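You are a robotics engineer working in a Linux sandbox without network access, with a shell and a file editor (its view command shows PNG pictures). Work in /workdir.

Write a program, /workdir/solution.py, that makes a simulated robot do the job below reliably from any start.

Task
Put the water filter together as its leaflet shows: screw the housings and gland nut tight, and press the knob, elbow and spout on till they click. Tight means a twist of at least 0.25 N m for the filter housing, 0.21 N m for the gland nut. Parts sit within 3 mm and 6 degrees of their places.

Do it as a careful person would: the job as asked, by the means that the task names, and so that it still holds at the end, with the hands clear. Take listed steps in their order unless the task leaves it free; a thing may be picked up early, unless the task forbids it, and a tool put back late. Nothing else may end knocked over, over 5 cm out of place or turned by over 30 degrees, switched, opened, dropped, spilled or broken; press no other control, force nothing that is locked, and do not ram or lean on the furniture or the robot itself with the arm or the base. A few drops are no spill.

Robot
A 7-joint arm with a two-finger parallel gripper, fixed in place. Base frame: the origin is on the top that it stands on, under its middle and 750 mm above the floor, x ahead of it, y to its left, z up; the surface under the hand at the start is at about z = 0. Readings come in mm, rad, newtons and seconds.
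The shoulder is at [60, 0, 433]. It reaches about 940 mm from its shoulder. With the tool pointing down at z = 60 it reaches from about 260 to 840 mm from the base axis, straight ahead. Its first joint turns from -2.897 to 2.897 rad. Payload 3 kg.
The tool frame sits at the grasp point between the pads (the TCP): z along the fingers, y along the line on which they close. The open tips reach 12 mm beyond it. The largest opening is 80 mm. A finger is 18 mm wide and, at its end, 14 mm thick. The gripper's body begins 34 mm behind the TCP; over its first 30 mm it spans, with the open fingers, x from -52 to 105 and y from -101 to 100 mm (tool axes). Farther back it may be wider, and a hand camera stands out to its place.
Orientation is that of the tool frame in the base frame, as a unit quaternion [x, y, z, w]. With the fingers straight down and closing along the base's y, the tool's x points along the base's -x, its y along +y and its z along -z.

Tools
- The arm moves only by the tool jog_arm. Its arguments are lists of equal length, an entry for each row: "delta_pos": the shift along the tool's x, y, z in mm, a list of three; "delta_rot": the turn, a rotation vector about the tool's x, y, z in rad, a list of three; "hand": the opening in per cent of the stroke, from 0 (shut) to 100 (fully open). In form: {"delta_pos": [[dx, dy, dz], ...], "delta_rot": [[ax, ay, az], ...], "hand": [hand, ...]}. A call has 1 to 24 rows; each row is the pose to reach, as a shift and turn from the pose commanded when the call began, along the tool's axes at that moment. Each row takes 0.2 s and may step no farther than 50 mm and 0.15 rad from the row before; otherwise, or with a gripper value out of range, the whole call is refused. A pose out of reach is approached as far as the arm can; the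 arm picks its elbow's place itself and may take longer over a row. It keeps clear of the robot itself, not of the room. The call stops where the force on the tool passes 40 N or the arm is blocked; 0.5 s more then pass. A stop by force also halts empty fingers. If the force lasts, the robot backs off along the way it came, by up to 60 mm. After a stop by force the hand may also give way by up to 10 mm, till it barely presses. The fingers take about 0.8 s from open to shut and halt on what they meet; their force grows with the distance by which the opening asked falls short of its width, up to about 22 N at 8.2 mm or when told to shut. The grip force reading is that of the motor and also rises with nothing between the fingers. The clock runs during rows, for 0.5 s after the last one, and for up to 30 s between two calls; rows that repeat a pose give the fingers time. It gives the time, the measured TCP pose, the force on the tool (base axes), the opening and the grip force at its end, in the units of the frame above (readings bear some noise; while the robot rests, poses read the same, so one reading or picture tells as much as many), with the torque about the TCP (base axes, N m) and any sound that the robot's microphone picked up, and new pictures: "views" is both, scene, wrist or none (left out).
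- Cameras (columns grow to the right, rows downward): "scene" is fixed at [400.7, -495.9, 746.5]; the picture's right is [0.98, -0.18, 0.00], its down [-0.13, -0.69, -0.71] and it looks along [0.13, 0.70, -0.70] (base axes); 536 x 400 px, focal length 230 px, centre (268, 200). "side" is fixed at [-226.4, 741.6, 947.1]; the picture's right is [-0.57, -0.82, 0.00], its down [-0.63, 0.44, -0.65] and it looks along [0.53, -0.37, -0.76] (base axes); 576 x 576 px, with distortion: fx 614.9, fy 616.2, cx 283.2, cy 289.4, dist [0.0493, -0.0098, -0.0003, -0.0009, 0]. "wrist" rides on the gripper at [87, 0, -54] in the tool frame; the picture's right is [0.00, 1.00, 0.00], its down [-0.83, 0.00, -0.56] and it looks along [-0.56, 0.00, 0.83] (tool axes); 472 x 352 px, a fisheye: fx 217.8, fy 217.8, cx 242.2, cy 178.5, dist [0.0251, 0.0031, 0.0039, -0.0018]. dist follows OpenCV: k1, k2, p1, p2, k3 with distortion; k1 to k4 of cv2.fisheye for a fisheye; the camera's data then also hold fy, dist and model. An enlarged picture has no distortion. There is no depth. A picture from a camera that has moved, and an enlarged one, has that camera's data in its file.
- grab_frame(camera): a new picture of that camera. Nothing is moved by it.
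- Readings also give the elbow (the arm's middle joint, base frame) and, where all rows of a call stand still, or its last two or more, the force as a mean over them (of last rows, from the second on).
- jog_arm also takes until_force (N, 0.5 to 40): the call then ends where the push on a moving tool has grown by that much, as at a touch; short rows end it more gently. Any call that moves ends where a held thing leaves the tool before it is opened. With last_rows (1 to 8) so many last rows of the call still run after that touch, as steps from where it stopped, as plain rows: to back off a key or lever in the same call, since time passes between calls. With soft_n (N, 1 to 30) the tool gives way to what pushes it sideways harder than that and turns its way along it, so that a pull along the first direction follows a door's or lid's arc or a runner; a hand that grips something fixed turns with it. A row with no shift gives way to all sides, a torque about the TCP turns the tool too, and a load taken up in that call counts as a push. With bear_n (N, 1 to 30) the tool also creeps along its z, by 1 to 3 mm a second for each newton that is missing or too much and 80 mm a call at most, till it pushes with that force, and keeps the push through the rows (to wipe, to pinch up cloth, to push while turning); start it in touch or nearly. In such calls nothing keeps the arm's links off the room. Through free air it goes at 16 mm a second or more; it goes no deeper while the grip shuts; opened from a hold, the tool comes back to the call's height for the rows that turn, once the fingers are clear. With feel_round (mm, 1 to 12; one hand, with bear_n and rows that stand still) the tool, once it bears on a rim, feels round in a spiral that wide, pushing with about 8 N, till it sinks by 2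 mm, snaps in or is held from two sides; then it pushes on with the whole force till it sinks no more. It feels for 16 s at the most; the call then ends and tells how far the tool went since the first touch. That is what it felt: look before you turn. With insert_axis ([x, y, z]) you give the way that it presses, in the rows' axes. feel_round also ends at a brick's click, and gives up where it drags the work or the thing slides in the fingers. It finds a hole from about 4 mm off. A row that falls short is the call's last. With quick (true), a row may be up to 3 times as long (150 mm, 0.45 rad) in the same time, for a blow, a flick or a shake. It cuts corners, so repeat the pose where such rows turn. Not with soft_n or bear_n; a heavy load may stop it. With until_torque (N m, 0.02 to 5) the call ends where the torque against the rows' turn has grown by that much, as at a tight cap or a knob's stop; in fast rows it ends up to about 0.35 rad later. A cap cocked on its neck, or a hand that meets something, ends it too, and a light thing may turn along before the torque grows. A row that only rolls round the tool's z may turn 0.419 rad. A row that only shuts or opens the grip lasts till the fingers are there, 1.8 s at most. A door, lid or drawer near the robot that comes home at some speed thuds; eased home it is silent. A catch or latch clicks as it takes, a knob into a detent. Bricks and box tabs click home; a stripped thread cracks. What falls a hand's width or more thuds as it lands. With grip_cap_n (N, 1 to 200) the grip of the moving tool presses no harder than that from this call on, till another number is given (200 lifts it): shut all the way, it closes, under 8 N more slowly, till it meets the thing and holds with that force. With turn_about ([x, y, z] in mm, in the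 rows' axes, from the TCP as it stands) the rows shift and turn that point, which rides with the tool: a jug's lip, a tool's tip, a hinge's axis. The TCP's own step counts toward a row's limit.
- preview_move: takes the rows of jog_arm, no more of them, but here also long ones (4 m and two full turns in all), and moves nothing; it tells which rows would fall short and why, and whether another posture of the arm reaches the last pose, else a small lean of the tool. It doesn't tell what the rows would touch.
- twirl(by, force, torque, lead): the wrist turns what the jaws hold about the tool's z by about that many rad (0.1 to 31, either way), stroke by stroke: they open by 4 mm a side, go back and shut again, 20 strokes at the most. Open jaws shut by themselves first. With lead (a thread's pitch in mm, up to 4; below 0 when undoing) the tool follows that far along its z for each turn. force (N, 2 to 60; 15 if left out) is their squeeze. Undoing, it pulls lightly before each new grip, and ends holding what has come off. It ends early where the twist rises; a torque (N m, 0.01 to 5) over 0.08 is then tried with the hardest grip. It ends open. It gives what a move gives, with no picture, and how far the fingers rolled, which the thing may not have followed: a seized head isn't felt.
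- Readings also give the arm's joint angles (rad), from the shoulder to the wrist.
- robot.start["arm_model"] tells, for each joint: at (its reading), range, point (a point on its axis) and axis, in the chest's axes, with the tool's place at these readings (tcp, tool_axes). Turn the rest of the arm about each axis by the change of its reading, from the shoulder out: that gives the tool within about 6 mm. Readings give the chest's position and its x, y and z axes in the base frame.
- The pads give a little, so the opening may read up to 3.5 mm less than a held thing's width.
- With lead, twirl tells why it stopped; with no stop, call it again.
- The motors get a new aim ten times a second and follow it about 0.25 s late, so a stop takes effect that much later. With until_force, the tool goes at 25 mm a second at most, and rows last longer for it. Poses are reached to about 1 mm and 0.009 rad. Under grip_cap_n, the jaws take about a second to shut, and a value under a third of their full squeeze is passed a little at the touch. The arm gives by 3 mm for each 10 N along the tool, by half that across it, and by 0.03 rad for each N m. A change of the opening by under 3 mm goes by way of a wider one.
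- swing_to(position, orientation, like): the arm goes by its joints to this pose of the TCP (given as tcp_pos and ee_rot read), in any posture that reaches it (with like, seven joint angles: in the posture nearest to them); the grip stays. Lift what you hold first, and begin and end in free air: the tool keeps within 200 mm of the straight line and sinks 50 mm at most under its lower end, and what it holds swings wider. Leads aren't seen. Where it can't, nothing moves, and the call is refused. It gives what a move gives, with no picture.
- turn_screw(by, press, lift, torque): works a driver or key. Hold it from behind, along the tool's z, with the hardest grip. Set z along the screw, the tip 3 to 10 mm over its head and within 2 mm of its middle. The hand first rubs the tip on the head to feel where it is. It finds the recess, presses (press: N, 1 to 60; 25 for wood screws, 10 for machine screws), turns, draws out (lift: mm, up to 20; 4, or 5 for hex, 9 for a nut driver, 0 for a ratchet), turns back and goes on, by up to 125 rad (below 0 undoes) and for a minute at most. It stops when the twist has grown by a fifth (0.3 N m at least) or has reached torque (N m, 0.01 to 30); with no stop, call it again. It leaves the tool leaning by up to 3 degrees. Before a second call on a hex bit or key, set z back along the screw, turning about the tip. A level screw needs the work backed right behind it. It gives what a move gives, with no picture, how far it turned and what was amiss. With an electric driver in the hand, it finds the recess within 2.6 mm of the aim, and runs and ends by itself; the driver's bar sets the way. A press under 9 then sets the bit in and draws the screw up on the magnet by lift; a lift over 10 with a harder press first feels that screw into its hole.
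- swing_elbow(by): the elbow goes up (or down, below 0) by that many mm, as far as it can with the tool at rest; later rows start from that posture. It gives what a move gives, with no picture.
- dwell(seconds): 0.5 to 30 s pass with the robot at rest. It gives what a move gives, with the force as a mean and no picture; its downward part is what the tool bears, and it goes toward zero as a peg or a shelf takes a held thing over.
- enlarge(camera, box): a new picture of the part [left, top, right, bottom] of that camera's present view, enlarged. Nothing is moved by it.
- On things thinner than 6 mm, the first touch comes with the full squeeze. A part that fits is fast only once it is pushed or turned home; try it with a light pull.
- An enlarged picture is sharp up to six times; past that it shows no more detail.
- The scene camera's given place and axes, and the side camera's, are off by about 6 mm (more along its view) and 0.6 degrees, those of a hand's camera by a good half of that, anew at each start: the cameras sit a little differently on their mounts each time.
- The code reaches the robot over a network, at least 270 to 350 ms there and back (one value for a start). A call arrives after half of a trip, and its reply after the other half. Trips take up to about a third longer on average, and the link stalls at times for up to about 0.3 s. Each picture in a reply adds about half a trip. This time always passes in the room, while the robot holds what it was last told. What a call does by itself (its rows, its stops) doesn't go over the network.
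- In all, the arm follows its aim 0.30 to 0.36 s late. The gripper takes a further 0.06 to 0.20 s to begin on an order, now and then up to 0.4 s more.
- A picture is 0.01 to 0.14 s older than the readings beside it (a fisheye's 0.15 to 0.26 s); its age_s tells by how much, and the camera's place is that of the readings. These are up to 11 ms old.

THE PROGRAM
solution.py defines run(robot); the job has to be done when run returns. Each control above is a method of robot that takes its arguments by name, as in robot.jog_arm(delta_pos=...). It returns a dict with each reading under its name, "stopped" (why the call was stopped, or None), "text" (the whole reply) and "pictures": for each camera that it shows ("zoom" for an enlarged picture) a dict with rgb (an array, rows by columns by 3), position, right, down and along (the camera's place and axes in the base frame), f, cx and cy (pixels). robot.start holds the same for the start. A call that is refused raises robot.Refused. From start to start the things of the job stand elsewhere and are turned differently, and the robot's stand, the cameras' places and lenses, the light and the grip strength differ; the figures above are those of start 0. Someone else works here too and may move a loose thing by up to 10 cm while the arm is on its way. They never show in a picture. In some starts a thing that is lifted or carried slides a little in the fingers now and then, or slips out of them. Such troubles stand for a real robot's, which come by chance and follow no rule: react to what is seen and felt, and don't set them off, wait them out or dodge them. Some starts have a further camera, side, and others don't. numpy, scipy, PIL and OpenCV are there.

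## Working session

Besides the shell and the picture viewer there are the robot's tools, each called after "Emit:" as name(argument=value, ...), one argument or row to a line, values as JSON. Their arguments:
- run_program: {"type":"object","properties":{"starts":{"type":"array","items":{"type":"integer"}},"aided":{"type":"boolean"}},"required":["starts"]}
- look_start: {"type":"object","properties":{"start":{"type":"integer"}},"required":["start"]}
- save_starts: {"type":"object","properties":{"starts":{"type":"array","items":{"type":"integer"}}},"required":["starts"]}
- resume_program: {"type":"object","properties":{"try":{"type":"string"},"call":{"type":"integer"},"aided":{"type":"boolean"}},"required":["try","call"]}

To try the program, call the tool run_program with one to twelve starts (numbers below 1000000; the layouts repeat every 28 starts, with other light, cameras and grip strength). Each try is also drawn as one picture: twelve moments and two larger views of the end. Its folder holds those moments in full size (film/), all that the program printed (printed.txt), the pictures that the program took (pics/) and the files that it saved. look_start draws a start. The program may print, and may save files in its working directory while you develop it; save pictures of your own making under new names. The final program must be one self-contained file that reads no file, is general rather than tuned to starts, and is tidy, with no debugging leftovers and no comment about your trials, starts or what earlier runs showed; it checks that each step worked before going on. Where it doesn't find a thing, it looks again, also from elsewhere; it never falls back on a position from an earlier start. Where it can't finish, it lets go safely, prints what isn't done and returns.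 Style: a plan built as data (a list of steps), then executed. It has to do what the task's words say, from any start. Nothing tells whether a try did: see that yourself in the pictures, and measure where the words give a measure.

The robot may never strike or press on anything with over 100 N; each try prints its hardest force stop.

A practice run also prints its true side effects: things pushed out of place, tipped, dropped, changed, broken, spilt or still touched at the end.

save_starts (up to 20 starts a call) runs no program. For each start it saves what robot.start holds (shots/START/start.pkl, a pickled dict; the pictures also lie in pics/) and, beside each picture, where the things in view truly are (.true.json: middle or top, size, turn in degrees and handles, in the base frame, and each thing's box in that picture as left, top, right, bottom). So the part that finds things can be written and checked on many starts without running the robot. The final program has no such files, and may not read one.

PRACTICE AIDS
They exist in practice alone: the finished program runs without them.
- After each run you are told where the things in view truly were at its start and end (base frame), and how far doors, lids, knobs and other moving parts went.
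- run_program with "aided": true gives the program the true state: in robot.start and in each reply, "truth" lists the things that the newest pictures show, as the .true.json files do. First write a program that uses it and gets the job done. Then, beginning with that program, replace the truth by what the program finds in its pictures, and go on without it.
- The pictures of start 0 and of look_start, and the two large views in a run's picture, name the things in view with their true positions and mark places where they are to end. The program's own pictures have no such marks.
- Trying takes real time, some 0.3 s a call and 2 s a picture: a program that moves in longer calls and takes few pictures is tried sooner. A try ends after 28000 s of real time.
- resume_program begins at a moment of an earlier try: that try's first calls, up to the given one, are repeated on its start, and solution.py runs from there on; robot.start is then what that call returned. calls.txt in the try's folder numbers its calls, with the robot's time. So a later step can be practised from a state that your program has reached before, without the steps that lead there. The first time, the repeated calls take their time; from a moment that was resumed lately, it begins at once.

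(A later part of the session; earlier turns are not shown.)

View /workdir/tmp/a.png

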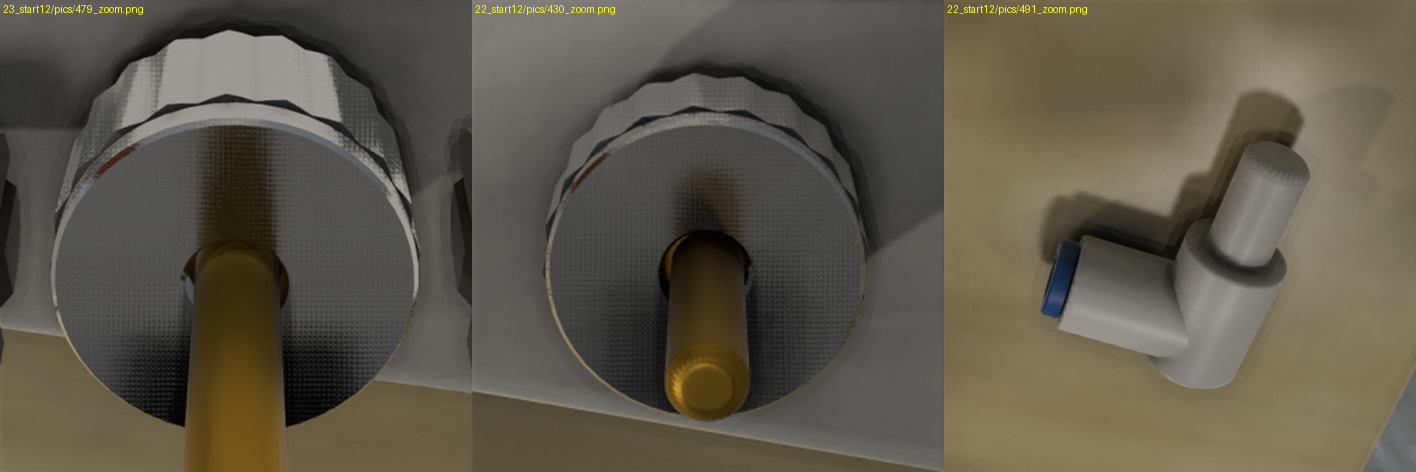

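```bash
cd /workdir; ls; wc -l src/*.py dev/*.py; cat build.sh last.sh
```

```text
build.sh
dev
last.sh
mont.py
pics
runs
shots
solution.py
src
start0
tmp
  161 src/10_geometry.py
  132 src/20_kinematics.py
   63 src/30_parts.py
   55 src/40_arm.py
  142 src/50_planner.py
   72 dev/core.py
   30 dev/e1.py
   64 dev/kin.py
   33 dev/logproxy.py
   72 dev/meas.py
    8 dev/x1.py
   45 dev/xhead.py
  877 total
#!/bin/bash
# build.sh            -> final solution.py
# build.sh dev/a.py.. -> src + logging proxy + given dev files
cd /workdir
if [ $# -eq 0 ]; then cat src/[0-9]*.py > solution.py; else cat src/[0-9]*.py dev/logproxy.py "$@" > solution.py; fi
cp solution.py tmp/s.py
python3 -c "import sys; sys.path.insert(0,'tmp'); import s" && wc -l solution.py
#!/bin/bash
# print out.txt of the newest run (or given run number)
if [ -n "$1" ]; then d=$(ls -d /workdir/runs/$1*); else d=$(ls -d /workdir/runs/* | tail -1); fi
cat $d/out.txt | cut -c1-${W:-400}
```

```bash
cd /workdir; cat src/10_geometry.py src/20_kinematics.py src/30_parts.py
```

```text
"""Assemble the water filter as its leaflet shows.

Lengths are in mm and angles in rad. Poses are 4x4 matrices in the robot's base frame.
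The hand camera finds the filter base, is calibrated on it, and then finds every part by
fitting the part's outline to the picture. Grips and arm postures are chosen against a
model of the room, and each part is checked by feel and by sight once it is on.
"""
import heapq
import math
from dataclasses import dataclass, field

import cv2
import numpy as np
from scipy.spatial.transform import Rotation

X, Y, Z = np.eye(3)
DEG = math.pi / 180


class Trouble(Exception):
    """An action did not work; the step may be tried again."""


# ---------------------------------------------------------------- poses and solids

def unit(v):
    v = np.asarray(v, float)
    return v / (np.linalg.norm(v, axis=-1, keepdims=True) + 1e-12)


def shift(*v):
    """A translation, given as x, y, z or as an array of vectors."""
    v = np.asarray(v[0] if len(v) == 1 else v, float)
    T = np.tile(np.eye(4), v.shape[:-1] + (1, 1))
    T[..., :3, 3] = v
    return T


def turn(axis, angle=1.0):
    """A rotation about an axis; either may be an array of them."""
    v = np.asarray(axis, float) * np.asarray(angle, float)[..., None]
    T = shift(np.zeros(v.shape))
    T[..., :3, :3] = Rotation.from_rotvec(v.reshape(-1, 3)).as_matrix().reshape(v.shape + (3,))
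    return T


def inverse(T):
    out = shift(-np.einsum("...ji,...j->...i", T[..., :3, :3], T[..., :3, 3]))
    out[..., :3, :3] = np.swapaxes(T[..., :3, :3], -1, -2)
    return out


def apply(T, points):
    return np.asarray(points, float) @ np.swapaxes(T[..., :3, :3], -1, -2) + (
        T[..., None, :3, 3] if np.ndim(points) > 1 else T[..., :3, 3])


def rotvec(T):
    return Rotation.from_matrix(T[..., :3, :3]).as_rotvec()


def heading(v):
    return math.atan2(v[1], v[0])


def wrap(angle):
    return (angle + math.pi) % math.tau - math.pi


def between(u, v):
    return math.acos(np.clip(unit(u) @ unit(v), -1, 1))


def aligning(u, v):
    """The smallest rotation that takes direction u to direction v."""
    axis = np.cross(u, v)
    if np.linalg.norm(axis) < 1e-9:
        axis = np.cross(u, X if abs(unit(u)[0]) < 0.9 else Y)
    return turn(unit(axis), between(u, v))


def about(point, rotation):
    return shift(point) @ rotation @ shift(-np.asarray(point, float))


def blend(A, B, shares):
    """Poses on the straight way from A to B."""
    shares = np.asarray(shares, float)
    T = A @ turn(rotvec(inverse(A) @ B), shares)
    T[..., :3, 3] = A[:3, 3] + shares[..., None] * (B[:3, 3] - A[:3, 3])
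    return T


def apart(A, B, lever=100.0):
    """How far poses are from one another, a turn counting as at the end of a lever."""
    step = inverse(A) @ B
    return np.hypot(np.linalg.norm(step[..., :3, 3], axis=-1), lever * np.linalg.norm(rotvec(step), axis=-1))


@dataclass
class Solid:
    """A box, or a cylinder along its z, given by the pose of its middle and its half sizes."""
    pose: np.ndarray
    half: np.ndarray
    round: bool = False

    def moved(self, T):
        return Solid(T @ self.pose, self.half, self.round)

    def distance(self, points):
        local = np.abs((points - self.pose[:3, 3]) @ self.pose[:3, :3])
        if self.round:
            a, b = np.hypot(local[..., 0], local[..., 1]) - self.half[0], local[..., 2] - self.half[2]
            return np.hypot(np.maximum(a, 0), np.maximum(b, 0)) + np.minimum(np.maximum(a, b), 0)
        a, b, c = np.moveaxis(local - self.half, -1, 0)
        outside = np.sqrt(np.maximum(a, 0) ** 2 + np.maximum(b, 0) ** 2 + np.maximum(c, 0) ** 2)
        return outside + np.minimum(np.maximum(np.maximum(a, b), c), 0)

    def blocks(self, points, eye, shrink=0.3):
        """Whether the solid stands between each point and the eye."""
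        p = (points - self.pose[:3, 3]) @ self.pose[:3, :3]
        d = (eye - points) @ self.pose[:3, :3] + 1e-9
        half = np.maximum(self.half - shrink, 1e-3)
        t0, t1 = (-half - p) / d, (half - p) / d
        enter, leave = np.minimum(t0, t1).max(-1), np.maximum(t0, t1).min(-1)
        if self.round:
            a, b = (d[..., :2] ** 2).sum(-1), (p[..., :2] * d[..., :2]).sum(-1)
            root = np.sqrt(np.maximum(b * b - a * ((p[..., :2] ** 2).sum(-1) - half[0] ** 2), 0))
            enter, leave = np.maximum(enter, (-b - root) / a), np.minimum(leave, (root - b) / a)
        return np.maximum(enter, 0) < np.minimum(leave, 1)


def box(x, y, z):
    low, high = np.array([x, y, z], float).T
    return Solid(shift((low + high) / 2), (high - low) / 2)


def rod(a, b, radius):
    a, b = np.array(a, float), np.array(b, float)
    half = np.array([radius, radius, np.linalg.norm(b - a) / 2])
    return Solid(shift((a + b) / 2) @ aligning(Z, b - a), half, True)


def post(z0, z1, radius, x=0.0, y=0.0):
    return rod((x, y, z0), (x, y, z1), radius)


def gaps(centres, radii, solids, enough=50.0):
    """The gaps (n, solids) between sets of spheres (n, k, 3) and the solids, counted up to `enough`."""
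    found = np.full((len(centres), len(solids) + 1), enough)
    middle = centres.mean(1)
    spread = (np.linalg.norm(centres - middle[:, None], axis=-1) + radii).max(-1) + enough
    for k, solid in enumerate(solids):
        near = solid.distance(middle) < spread
        if near.any():
            found[near, k] = np.minimum((solid.distance(centres[near]) - radii).min(-1), enough)
    return found


def clearance(centres, radii, solids):
    return gaps(centres, radii, solids).min(-1)

# ---------------------------------------------------------------- the robot's shape and joints

SHOULDER = np.array([60.0, 0.0, 433.0])
LINKS = [(0, 0, 0), (0, 0, -1), (0, 316, 1), (82.5, 0, 1), (-82.5, 384, -1), (0, 0, 1), (88, 0, 1)]
LOW = np.array([-2.862, -1.728, -2.862, 0.105, -2.862, -0.576, -3.648])
HIGH = np.array([2.862, 1.728, 2.862, 3.037, 2.862, 3.124, 2.077])
WRIST_TO_TCP = 207.0
STROKE = 80.0
DOWN = turn(Y, math.pi)
CAMERA = shift(87, 0, -53.6) @ turn(Y, -34.17 * DEG) @ turn(Z, math.pi / 2)

STAND = [box((-200, 146), (-136, 211), (70, 100)), post(0, 70, 95), post(100, 1300, 30, -160, 168),
         post(100, 200, 72, 60), box((-95, 60), (-70, 70), (100, 185)), post(200, 433, 60, 60)]

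ARM_BALLS = np.array([  # link, centre in the link's frame, radius
    (1, 0, -75, 0, 58), (1, 0, -30, 0, 60), (1, 0, -35, -70, 56),
    (2, 0, 0, 30, 60), (2, 0, 0, 75, 58), (2, 0, -65, 35, 56), (2, 0, -120, 0, 58), (2, 0, -170, 0, 58),
    (3, 0, 0, -60, 56), (3, 0, 0, -105, 58), (3, 82, 60, 0, 54), (3, 82, 20, 0, 55), (3, 40, 25, -35, 55),
    (4, 0, 0, 20, 55), (4, 0, 0, 60, 54), (4, -82, 100, 0, 57), (4, -82, 60, 0, 55), (4, -40, 35, 25, 55),
    (5, 0, 30, 0, 50), (5, 0, 78, 0, 50), (5, 0, 0, -225, 57), (5, 0, 45, -180, 46), (5, 0, 72, -135, 35),
    (5, 0, 85, -95, 33), (5, 0, 92, -55, 35),
    (6, 0, 0, 5, 50), (6, 88, 35, 0, 46), (6, 88, 0, 0, 46), (6, 88, -22, 0, 45), (6, 45, 10, 5, 47)], float)
ARM_LINK = ARM_BALLS[:, 0].astype(int)

HAND_BALLS = np.array(
    [(0, y, -54, 20) for y in np.linspace(-81, 81, 9)]
    + [(0, y, z, 24) for y in np.linspace(-76, 78, 7) for z in (-72, -90)]
    + [(x, y, -40, 6) for y in np.linspace(-92, 92, 13) for x in (-14, 14)]
    + [(-41, y, z, 12) for y in (-4, 4) for z in (-58, -70)]
    + [(-50, y, z, 3) for y in (-13, 13) for z in (-49, -64, -79)]
    + [(93, 0, -66, 15), (42, 0, -89, 9), (57, 0, -83, 9), (72, 0, -76, 9)]
    + [(x, y, z, 2) for x, z in ((76, -62), (97, -51), (109, -70), (91, -81)) for y in (-11, 11)]
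    + [(0, 0, -138, 46), (-14, -64, -131, 24), (14, -64, -131, 24), (0, 90, -115, 15)]
    + [(33 * math.cos(a), 33 * math.sin(a), -121, 12) for a in np.arange(8) * math.tau / 8], float)
FINGER_BALLS = np.array(
    [(x, y, z, 2) for x in (-7, 7) for y in (2, 12) for z in (-4, 9.7)] + [(0, 7, 3, 7), (0, 2, 9.7, 2), (0, 12, 9.7, 2)]
    + [(x, 12.5, -15, 6.5) for x in (-4, 4)] + [(x, 18, -28, 7.5) for x in (-4, 4)], float)


def hand_balls(gap):
    """Spheres (x, y, z, radius) that fill the hand, in the tool frame, at this opening."""
    finger = FINGER_BALLS + (0, gap / 2, 0, 0)
    return np.concatenate([HAND_BALLS, finger, finger * (1, -1, 1, 1)])


def spin(angle):
    c, s = np.cos(angle), np.sin(angle)
    R = np.zeros(np.shape(angle) + (3, 3))
    R[..., 0, 0], R[..., 0, 1], R[..., 1, 0], R[..., 1, 1], R[..., 2, 2] = c, -s, s, c, 1
    return R


def link_frames(q):
    """Poses of the seven links and of the tool, for joint readings (..., 7)."""
    angles = np.asarray(q, float) * (1, 1, 1, -1, 1, -1, 1) + (0, 0, 0, 0, 0, math.pi, 0)
    T, frames = shift(SHOULDER), []
    for i, (a, d, quarter) in enumerate(LINKS):
        joint = shift(np.zeros(angles.shape[:-1] + (3,)) + (a, 0, d))
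        joint[..., :3, :3] = spin(angles[..., i])
        T = T @ LINK_TWIST[quarter] @ joint
        frames.append(T)
    return np.stack(frames + [T @ FLANGE], -3)


LINK_TWIST = {quarter: turn(X, quarter * math.pi / 2) for quarter in (-1, 0, 1)}
FLANGE = shift(0, 0, WRIST_TO_TCP) @ turn(Z, math.pi)


def postures(T, count=48):
    """All joint settings that reach the tool poses T (n, 4, 4), and the index of the pose for each."""
    q7 = np.linspace(LOW[6] + 0.06, HIGH[6] - 0.06, count) + np.zeros((len(T), 1))
    tip = LINK_TWIST[1][:3, :3]
    R7 = (T[:, :3, :3] * (-1, -1, 1))[:, None]
    R6 = R7 @ spin(-q7) @ tip.T
    wrist = T[:, None, :3, 3] - WRIST_TO_TCP * R7[..., 2] - 88 * R6[..., 0]
    back = np.einsum("...ji,...j->...i", R6, SHOULDER - wrist)
    upper, fore = math.hypot(316, 82.5), math.hypot(384, 82.5)
    cos4 = (upper ** 2 + fore ** 2 - (back ** 2).sum(-1)) / (2 * upper * fore)
    q4 = math.pi + math.atan2(82.5, 316) + math.atan2(82.5, 384) - np.arccos(np.clip(cos4, -1, 1))
    vx = 82.5 - 82.5 * np.cos(q4) + 316 * np.sin(q4)
    vy = -384 - 82.5 * np.sin(q4) - 316 * np.cos(q4)
    sin5 = back[..., 2] / vx
    solvable = (np.abs(cos4) < 1) & (np.abs(sin5) < 1)
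    index = np.nonzero(solvable)[0]
    R6, back, q4, q7, vx, vy, sin5 = (a[solvable] for a in (R6, back, q4, q7, vx, vy, sin5))
    found = []
    for q5 in (np.arcsin(sin5), wrap(math.pi - np.arcsin(sin5))):
        bend = np.arctan2(vy, vx * np.cos(q5)) - np.arctan2(back[:, 1], back[:, 0])
        R3 = R6 @ spin(-bend) @ tip.T @ spin(-q5) @ tip @ spin(q4) @ tip.T
        q1, q2 = np.arctan2(R3[:, 1, 2], R3[:, 0, 2]), np.arccos(np.clip(R3[:, 2, 2], -1, 1))
        q3, q6 = np.arctan2(R3[:, 2, 1], -R3[:, 2, 0]), wrap(math.pi - bend - 1.3) + 1.3
        found.append(np.stack([q1, q2, q3, q4, q5, q6, q7], -1))
        found.append(np.stack([wrap(q1 + math.pi), -q2, wrap(q3 + math.pi), q4, q5, q6, q7], -1))
    q, index = np.concatenate(found), np.tile(index, 4)
    allowed = (joint_room(q) > 0) & (np.abs(q[:, 2]) < 1.8)
    return q[allowed], index[allowed]


def joint_room(q):
    return np.minimum(q - LOW, HIGH - q).min(-1)


def follow(q, target):
    """The least change of the joints q (n, 7) that takes the tool to a nearby pose; NaN if none does."""
    q, lost = np.nan_to_num(q), np.isnan(q).any(-1)
    for _ in range(4):
        frames = link_frames(q)
        tool, axes = frames[:, 7], frames[:, :7, :3, 2] * np.array([1, 1, 1, -1, 1, -1, 1])[:, None]
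        J = np.concatenate([np.cross(axes, tool[:, None, :3, 3] - frames[:, :7, :3, 3]) / 300, axes], -1)
        twist = np.cross(tool[:, :3, :3], target[..., :3, :3], axis=-2).sum(-1) / 2
        error = np.concatenate([(target[..., :3, 3] - tool[:, :3, 3]) / 300, twist], -1)
        q += (J @ np.linalg.solve(np.swapaxes(J, 1, 2) @ J + 1e-4 * np.eye(6), error[..., None]))[..., 0]
    q[lost | (np.abs(error).max(-1) > 0.003)] = np.nan
    return q


def arm_gaps(q, solids, balls):
    """For joints q (n, 7): the arm's gap to the room, and the gap of arm and hand to the robot itself."""
    frames = link_frames(q)
    links = frames[:, ARM_LINK - 1]
    centres = np.einsum("nkij,kj->nki", links[..., :3, :3], ARM_BALLS[:, 1:4]) + links[..., :3, 3]
    radii = ARM_BALLS[:, 4]
    moving, near, far = ARM_LINK >= 3, ARM_LINK <= 2, ARM_LINK >= 5
    outer = np.concatenate([centres[:, far], apply(frames[:, 7], balls[:, :3])], 1)
    outer_radii = np.concatenate([radii[far], balls[:, 3]])
    own = np.minimum(clearance(centres[:, moving], radii[moving], STAND), clearance(outer, outer_radii, STAND[2:]))
    for k in np.flatnonzero(near):
        apart = np.linalg.norm(outer - centres[:, k, None], axis=-1) - outer_radii - radii[k]
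        own = np.minimum(own, apart.min(-1))
    return clearance(centres[:, moving], radii[moving], solids), own



# ---------------------------------------------------------------- the kit and the room

@dataclass
class Kind:
    """A part's shape, with its foot at the origin and z up, as it sits when it is on."""
    solids: list
    holds: list
    leans: tuple
    symmetric: bool = True

    def __post_init__(self):
        self.balls = np.concatenate([fill(solid) for solid in self.solids])


def fill(solid):
    """Spheres (x, y, z, radius) that roughly fill a cylinder."""
    radius, _, half = solid.half
    r = min(radius, half, 9.0)
    count = 1 if radius - r < 0.5 else 12
    ring = [((radius - r) * math.cos(a), (radius - r) * math.sin(a)) for a in np.arange(count) * math.tau / count]
    centres = [(x, y, z) for x, y in ring for z in np.linspace(r - half, half - r, int((half - r) / r + 1.9))]
    return np.column_stack([apply(solid.pose, centres), np.full(len(centres), r)])


def spout_line():
    arc = [(32.4 * (1 - math.cos(a)), 0, 115.85 + 32.4 * math.sin(a)) for a in np.linspace(0, math.pi, 9)]
    return [(0, 0, 0)] + arc + [(64.8, 0, 87)]


SLIGHT = (0, 8, 16, 24)
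ANY = (0, 10, 20, 30, 40, 50, 60)
RING = Kind([post(0, 4, 27.5)], [(9.5, 55)], SLIGHT)
CARTRIDGE = Kind([post(0, 85, 17.7)], [(68, 34)], ANY)
HOUSING = Kind([post(0, 120, 27.6)], [(104, 54)], ANY)
SPINDLE = Kind([post(0, 18, 7), post(18, 44, 3.5)], [(38, 7)], ANY)
NUT = Kind([post(0, 14, 15.5)], [(13, 31)], ANY)
KNOB = Kind([post(0, 19, 14)], [(14, 28)], ANY)
ELBOW = Kind([post(0, 16.5, 5), post(16.5, 40, 8), rod((0, 0, 30.5), (25, 0, 30.5), 7.5)], [(35, 16)], ANY, False)
SPOUT = Kind([rod(a, b, 5.5) for a, b in zip(spout_line(), spout_line()[1:])], [(125, 10)], ANY, False)

BASE_TOP = 32.0
BOSSES = (-100.0, -18.0, 64.0)
INLET, VALVE, OUTLET = (-162.0, 0.0), (140.0, -26.0), (140.0, 30.0)
BASE_SOLIDS = ([box((-185, 185), (-55, 55), (0, BASE_TOP)), post(32, 47, 9.75, *INLET),
                post(32, 50.5, 10.7, *VALVE), post(32, 50.5, 9.6, *OUTLET)]
               + [post(32, 48.5, 22, u) for u in BOSSES] + [post(48.5, 64, 5.3, u) for u in BOSSES])
BOARD_SOLIDS = [box((-115, 115), (-117.5, 117.5), (0, 10)), post(10, 26, 11, -60, 83), post(10, 18, 13.9, -74, 3.5),
                post(10, 44, 13, 75, 83)]
LEAFLET_SOLIDS = [box((-210, 210), (-97 + 19.3 * k, 97), (0, 26.5 * (k + 1))) for k in range(10)]
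TABLE = box((-2000, 2000), (-2000, 2000), (-100, 0))
WALL = box((-2000, 2000), (420, 600), (0, 2000))


@dataclass(eq=False)
class Part:
    name: str
    kind: Kind
    pose: np.ndarray = None

    def solids(self):
        return [] if self.pose is None else [solid.moved(self.pose) for solid in self.kind.solids]
```

```bash
cd /workdir; cat src/40_arm.py src/50_planner.py dev/logproxy.py dev/core.py
```

```text
# ---------------------------------------------------------------- driving the arm

class Arm:
    """The robot's controls in terms of poses. `pose` is the measured one, `aim` the commanded one."""

    def __init__(self, robot):
        self.robot = robot
        self.opening = STROKE
        self.read(robot.start)

    def read(self, reply):
        self.pose = shift(reply["tcp_pos"])
        self.pose[:3, :3] = Rotation.from_quat(reply["ee_rot"]).as_matrix()
        self.aim = self.pose
        self.joints = np.array(reply["joint angles"], float)
        self.force, self.moment = np.array(reply["wrist_force"], float), np.array(reply["moment"], float)
        self.gap, self.stopped, self.text = reply["finger_gap"], reply.get("stopped"), reply.get("text", "")

    def jog(self, poses, **options):
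        """Pass through the poses, a row for each; tells whether all of them were run."""
        for first in range(0, len(poses), 24):
            origin, batch = self.aim, np.array(poses[first:first + 24])
            rows = inverse(origin) @ batch
            shifts, turns = rows[:, :3, 3].round(1), rotvec(rows).round(3)
            batch = origin @ shift(shifts) @ turn(turns)
            self.read(self.robot.jog_arm(delta_pos=shifts.tolist(), delta_rot=turns.tolist(),
                                         hand=[100 * self.opening / STROKE] * len(rows), **options))
            if self.stopped or "out of reach" in self.text:
                if "row's line" in self.text:
                    way = np.concatenate([blend(a, b, np.linspace(0, 1, 60)) for a, b in zip([origin, *batch], batch)])
                    self.aim = way[np.argmin(apart(way, self.pose))]
                return False
            if "bear_n" not in options:
                self.aim = batch[-1]
        return True

    def line(self, target, pace=25.0, rest=0, **options):
        """Go straight to a pose at `pace` mm a row, and rest there for some rows."""
        step = inverse(self.aim) @ target
        count = math.ceil(max(np.linalg.norm(step[:3, 3]) / pace, np.linalg.norm(rotvec(step)) / 0.12, 1))
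        shares = np.minimum(np.arange(1, count + rest + 1) / count, 1)
        return self.jog(blend(self.aim, target, shares), **options)

    def fingers(self, opening, **options):
        self.opening = min(opening, STROKE)
        self.jog([self.aim], **options)

    def swing(self, joints):
        tool = link_frames(joints)[7]
        self.read(self.robot.swing_to(position=tool[:3, 3].tolist(), like=joints.tolist(),
                                      orientation=Rotation.from_matrix(tool[:3, :3]).as_quat().tolist()))
        if not self.stopped:
            self.aim = tool


# ---------------------------------------------------------------- planning postures and ways

@dataclass
class Station:
    """A short path of the tool, from where it works out to free air, with joints for each pose."""
    index: int
    poses: np.ndarray
    joints: np.ndarray
    cost: float


def posture_cost(q, solids, balls):
    """How cramped each posture is; infinite where it may not be taken."""
    cost = np.full(len(q), np.inf)
    valid = joint_room(q) > 0.03
    if valid.any():
        q = q[valid]
        room, own = arm_gaps(q, solids, balls)
        tight = (6 * np.exp(-(room - 12) / 12) + 6 * np.exp(-(own - 7) / 10) + 4 * np.exp(-joint_room(q) / 0.12)
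                 + 3 * np.exp(-(q[:, 3] - 0.6) / 0.2) + q[:, 2] ** 2 * (0.8 + 2 * np.exp(-np.abs(q[:, 1]) / 0.15)))
        cost[valid] = np.where((room > 12) & (own > 7), tight, np.inf)
    return cost


def hand_cost(poses, solids, gap):
    """How cramped the hand is at each pose; infinite where it would touch."""
    balls, body = hand_balls(gap), len(HAND_BALLS)
    centres, solids = apply(poses, balls[:, :3]), solids + STAND[:2]
    back = gaps(centres[:, :body], balls[:body, 3], solids)
    tips = gaps(centres[:, body:], balls[body:, 3], solids)
    cost = (8 * np.exp(-(back - 3) / 5) + 3 * np.exp(-tips / 3)).sum(-1)
    return np.where((back.min(-1) > 3) & (tips.min(-1) > 0.3), cost, np.inf)


def stations(paths, solids, gap, extra=0.0, most=160):
    """The best ways for the arm to run any of the paths (n, k, 4, 4), cheapest first."""
    cost = hand_cost(paths.reshape(-1, 4, 4), solids, gap).reshape(paths.shape[:2]).max(-1) + extra
    free = np.flatnonzero(np.isfinite(cost))
    if not len(free):
        return []
    balls = hand_balls(gap)[::3]
    q, index = postures(paths[free, 0], int(np.clip(900 // len(free), 24, 120)))
    index = free[index]
    track, worst = q[:, None], posture_cost(q, solids, balls)
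    for k in range(1, paths.shape[1] + 1):
        total = worst + cost[index]
        keep = np.argsort(total)[:min(np.isfinite(total).sum(), 4 * most if k < paths.shape[1] else most)]
        track, worst, index = track[keep], worst[keep], index[keep]
        if k < paths.shape[1] and len(keep):
            track = np.concatenate([track, follow(track[:, -1], paths[index, k])[:, None]], 1)
            worst = np.maximum(worst, posture_cost(track[:, -1], solids, balls))
    return [Station(i, paths[i], joints, c + cost[i]) for i, joints, c in zip(index, track, worst)]


def travel(a, b):
    """A measure of the way between postures."""
    return np.linalg.norm(a - b, axis=-1)


def route(start, goal, solids, balls, rng):
    """Postures to pass through from start to goal, along straight lines of the joints; None if there are none."""
    def slack(q):
        hand = clearance(apply(link_frames(q)[:, 7], balls[:, :3]), balls[:, 3], solids + STAND[:2])
        return np.stack([hand, *arm_gaps(q, solids, balls)], -1)

    ends = np.array([start, goal])
    given = slack(ends) - 1.5

    def clear(q):
        grown = given + 30 * travel(q[:, None], ends)[..., None]
        return (slack(q) > np.minimum(grown.min(1), (28, 32, 16))).all(-1)

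    def joined(a, b):
        q = np.linspace(a, b, int(travel(a, b) / 0.03) + 9)[1:]
        return clear(q[4::8]).all() and clear(q).all()

    if joined(start, goal):
        return [goal]
    for spread in (0.35, 0.7, 1.2):
        share = np.clip(rng.uniform(-0.3, 1.3, (700, 1)), 0, 1)
        q = start + share * (goal - start) + rng.normal(0, spread, (700, 7)) * rng.uniform(0.2, 1, (700, 1))
        q = np.clip(q, LOW + 0.1, HIGH - 0.1)
        nodes = np.concatenate([ends, q[clear(q)][:160]])
        toll = 0.3 + np.maximum(link_frames(nodes)[:, 7, 2, 3] - 250, 0) / 250
        rest = 1.6 * travel(nodes, goal)
        queue, parent, tests = [(0.0, 0.0, 0, 0)], {}, 0
        while queue and tests < 500:
            _, spent, node, before = heapq.heappop(queue)
            tests += node not in parent
            if node in parent or (node and not joined(nodes[before], nodes[node])):
                continue
            parent[node] = before
            if node == 1:
                way = [1]
                while parent[way[0]]:
                    way.insert(0, parent[way[0]])
                return list(nodes[way])
            for other, cost in enumerate(spent + travel(nodes, nodes[node]) + toll):
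                heapq.heappush(queue, (cost + rest[other], cost, other, node))
    return None


def legs(start, goal):
    """Split a line of the joints into legs along which the tool keeps near its chord."""
    tool = link_frames(np.linspace(start, goal, 9))[:, 7, :3, 3]
    bow = np.linalg.norm(tool - np.linspace(tool[0], tool[-1], 9), axis=-1).max()
    if bow < 110 and tool[:, 2].min() > min(tool[0, 2], tool[-1, 2]) - 30:
        return [goal]
    middle = (start + goal) / 2
    return legs(start, middle) + legs(middle, goal)


def rows_along(start, way):
    """Tool poses, close enough to be rows, along the joint lines from start through the way."""
    q = np.concatenate([np.linspace(a, b, 40) for a, b in zip([start, *way], way)])
    poses = link_frames(q)[:, 7]
    steps = np.maximum(apart(poses[:-1], poses[1:], 250) / 30, np.abs(np.diff(q, axis=0)).max(-1) / 0.13)
    done = np.concatenate([[0], np.cumsum(steps)])
    marks = np.linspace(0, done[-1], int(done[-1]) + 2)[1:]
    return link_frames(np.stack([np.interp(marks, done, column) for column in q.T], -1))[:, 7]


def tracked(start, poses):
    """The joints that the arm takes when it is jogged through the poses from the joints `start`."""
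    track = [np.atleast_2d(start)]
    for pose in poses:
        track.append(follow(track[-1], pose))
    return np.concatenate(track[1:])


def carrying(start, station, solids, balls, rng):
    """Rows that take a held part to a station, and their cost with the postures that they lead to."""
    way = route(start, station.joints[-1], solids, balls, rng)
    if way is None:
        return None, np.inf
    rows = rows_along(start, way)
    track = tracked(start, np.concatenate([rows, station.poses[::-1]]))
    cost = posture_cost(track, solids, balls[::3])
    planned = posture_cost(station.joints, solids, balls[::3]).max()
    return rows, station.cost - planned + cost[len(rows):].max() + 0.5 * cost[:len(rows)].max() + 0.05 * len(rows)


# ======== DEV: logging proxy
import pickle, sys, time, traceback
np.set_printoptions(precision=2, suppress=True, linewidth=220)
OUT = None
def log(*a):
    global OUT
    if OUT is None: OUT = open('out.txt', 'w')
    print(*a, file=OUT); OUT.flush()
KEYS = ('time_s','tcp_pos','ee_rot','wrist_force','moment','finger_gap','grasp_force','joint angles','elbow','chest position','chest axes')
class Proxy:
    def __init__(s, robot):
        s._r = robot; s.start = robot.start; s.Refused = robot.Refused; s.n = 0; s.truth = robot.start.get('truth'); s.last = robot.start
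    def __getattr__(s, name):
        fn = getattr(s._r, name)
        def call(**kw):
            short = {k: (np.round(v, 2).tolist() if isinstance(v, (list, float)) else v) for k, v in kw.items() if k not in ('delta_pos', 'delta_rot', 'hand', 'orientation', 'like')}
            if 'hand' in kw: short = dict(n=len(kw['hand']), d=np.round(kw['delta_pos'][-1], 1).tolist(), r=np.round(kw['delta_rot'][-1], 3).tolist(), h=round(kw['hand'][-1] * .8, 1), **short)
            s.n += 1
            try: r = fn(**kw)
            except s.Refused as e:
                log(f'  #{s.n} {name} {short} REFUSED {e}'); raise
            if 'truth' in r: s.truth = r['truth']
            if 'tcp_pos' in r:
                s.last = r
                extra = [l[:150] for l in r['text'].split('\n') if l.split(':')[0] not in KEYS + ('mean force',) and 'joints allow a turn' not in l and not l.startswith('stopped')]
                st = str(r['stopped'] or '').replace('the force on the tool changed by as much as was asked', 'TOUCH').replace("; the commanded pose now lies on the row's line, as far along as the tool got", '').replace('stopped in ', '')
                f = lambda v: ','.join('%g' % x for x in v)
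                log(f"  #{s.n} {name[:5]} {' '.join(f'{k}={f(v) if isinstance(v, list) else v}' for k, v in short.items() if k != 'position')} > t{r['time_s']:.0f} p {f(r['tcp_pos'])} F {f(r['wrist_force'])} M {f(r['moment'])} g {r['finger_gap']}", st, extra or '')
            elif 'heard' in r.get('text', ''): log('  pic', [l for l in r['text'].split('\n') if 'heard' in l])
            return r
        return call
import math, pickle, time
import numpy as np, cv2
from scipy.spatial.transform import Rotation as Rot
def unit(v):
    v=np.asarray(v,float); return v/np.linalg.norm(v)
def down(yaw):
    c,s=math.cos(yaw),math.sin(yaw)
    return np.array([[c,-s,0],[s,c,0],[0,0,1.]])@np.diag([-1.,1,-1])
def rv(v): return Rot.from_rotvec(v).as_matrix()
class Arm:
    def __init__(s,robot):
        s.r=robot; s.take(robot.start); s.hand=min(100,robot.start['finger_gap']/0.8); s.cp,s.cR=s.p.copy(),s.R.copy(); s.log=[]
    def take(s,r):
        s.last=r; s.p=np.array(r['tcp_pos'],float); s.R=Rot.from_quat(r['ee_rot']).as_matrix(); s.q=np.array(r['joint angles'])
        return r
    def sync(s): s.cp,s.cR=s.p.copy(),s.R.copy()
    def go(s,p=None,R=None,hand=None,step=45,rstep=0.14,hold=0,**kw):
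        p=s.cp if p is None else np.array(p,float); R=s.cR if R is None else R
        if hand is not None: s.hand=hand
        while True:
            d=s.cR.T@(p-s.cp); w=Rot.from_matrix(s.cR.T@R).as_rotvec()
            n=max(1,math.ceil(max(np.linalg.norm(d)/step,np.linalg.norm(w)/rstep)))
            m=min(n,24-hold)
            fr=[(i+1)/n for i in range(m)]+([1.0]*hold if m==n else [])
            r=s.take(s.r.jog_arm(delta_pos=[(d*f).tolist() for f in fr],delta_rot=[(w*f).tolist() for f in fr],hand=[s.hand]*len(fr),**kw))
            s.cp=s.cp+s.cR@d*fr[-1]; s.cR=s.cR@rv(w*fr[-1])
            if r['stopped'] or any(k in kw for k in('bear_n','soft_n')): s.sync(); return r
            if m==n: return r
    def show(s,tag=''):
        r=s.last
        extra=[l for l in r['text'].split('\n') if l.split(':')[0] not in('time_s','tcp_pos','ee_rot','wrist_force','moment','finger_gap','grasp_force','joint angles','elbow','chest position','chest axes')]
        print(tag,'t',r['time_s'],'p',r['tcp_pos'],'err',np.round(s.p-s.cp,1),np.round(Rot.from_matrix(s.cR.T@s.R).as_rotvec(),3),'F',r['wrist_force'],'M',r['moment'],'gap',r['finger_gap'],r['grasp_force'],'q',r['joint angles'],'|',r['stopped'],'|',extra)
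    def zoom(s,P,half=40,cam='wrist',pic=None):
        if pic is None:
            if cam=='wrist': pic=dict(s.r.start['pictures']['wrist']); pic['position']=s.p+s.R@[87,0,-54]; pic['right']=s.R@[0,1,0]; pic['down']=s.R@unit([-.8273,0,-.5617]); pic['along']=s.R@unit([-.5617,0,.8273])
            else: pic=s.r.start['pictures'][cam]
        u,v=project(pic,np.array([P],float))[0]
        H,W=pic['rgb'].shape[:2]
        u=min(max(u,half),W-half); v=min(max(v,half),H-half)
        z=s.r.enlarge(camera=cam,box=[int(u-half),int(v-half),int(u+half),int(v+half)])['pictures']['zoom']
        s.log.append((z,s.p.copy(),s.R.copy())); return z
def project(pic,P):
    A=np.array([pic['right'],pic['down'],pic['along']],float)
    c=(P-np.array(pic['position'],float))@A.T
    f=pic['f']; fy=pic.get('fy',f)
    if pic.get('model')=='fisheye':
        r=np.hypot(c[...,0],c[...,1])+1e-9; t=np.arctan2(r,c[...,2]); k=pic['dist']
        td=t*(1+k[0]*t**2+k[1]*t**4+k[2]*t**6+k[3]*t**8)
        x,y=c[...,0]/r*td,c[...,1]/r*td
    else:
        x,y=c[...,0]/c[...,2],c[...,1]/c[...,2]
        if 'dist' in pic:
            k1,k2,p1,p2,k3=pic['dist']; r2=x*x+y*y; g=1+k1*r2+k2*r2**2+k3*r2**3
            x,y=x*g+2*p1*x*y+p2*(r2+2*x*x),y*g+p1*(r2+2*y*y)+2*p2*x*y
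    return np.stack([pic['cx']+f*x,pic['cy']+fy*y],-1)
def truth(r,name): return [t for t in r.get('truth',[]) if name in t['name']]
def rays(pic,uv):
    uv=np.asarray(uv,float); f=pic['f']; x=(uv[...,0]-pic['cx'])/f; y=(uv[...,1]-pic['cy'])/pic.get('fy',f)
    if pic.get('model')=='fisheye':
        td=np.hypot(x,y)+1e-9; t=td.copy(); k=pic['dist']
        for _ in range(6): t=td/(1+k[0]*t**2+k[1]*t**4+k[2]*t**6+k[3]*t**8)
        c=np.stack([x/td*np.sin(t),y/td*np.sin(t),np.cos(t)],-1)
    else:
        if 'dist' in pic:
            k1,k2,p1,p2,k3=pic['dist']; x0,y0=x,y
            for _ in range(6):
                r2=x*x+y*y; g=1+k1*r2+k2*r2**2+k3*r2**3
                x,y=(x0-2*p1*x*y-p2*(r2+2*x*x))/g,(y0-p1*(r2+2*y*y)-2*p2*x*y)/g
        c=np.stack([x,y,np.ones_like(x)],-1); c/=np.linalg.norm(c,axis=-1,keepdims=True)
    return c@np.array([pic['right'],pic['down'],pic['along']],float)
def onplane(pic,uv,z):
    d=rays(pic,uv); o=np.array(pic['position'],float); return o+d*((z-o[2])/d[...,2])[...,None]
```

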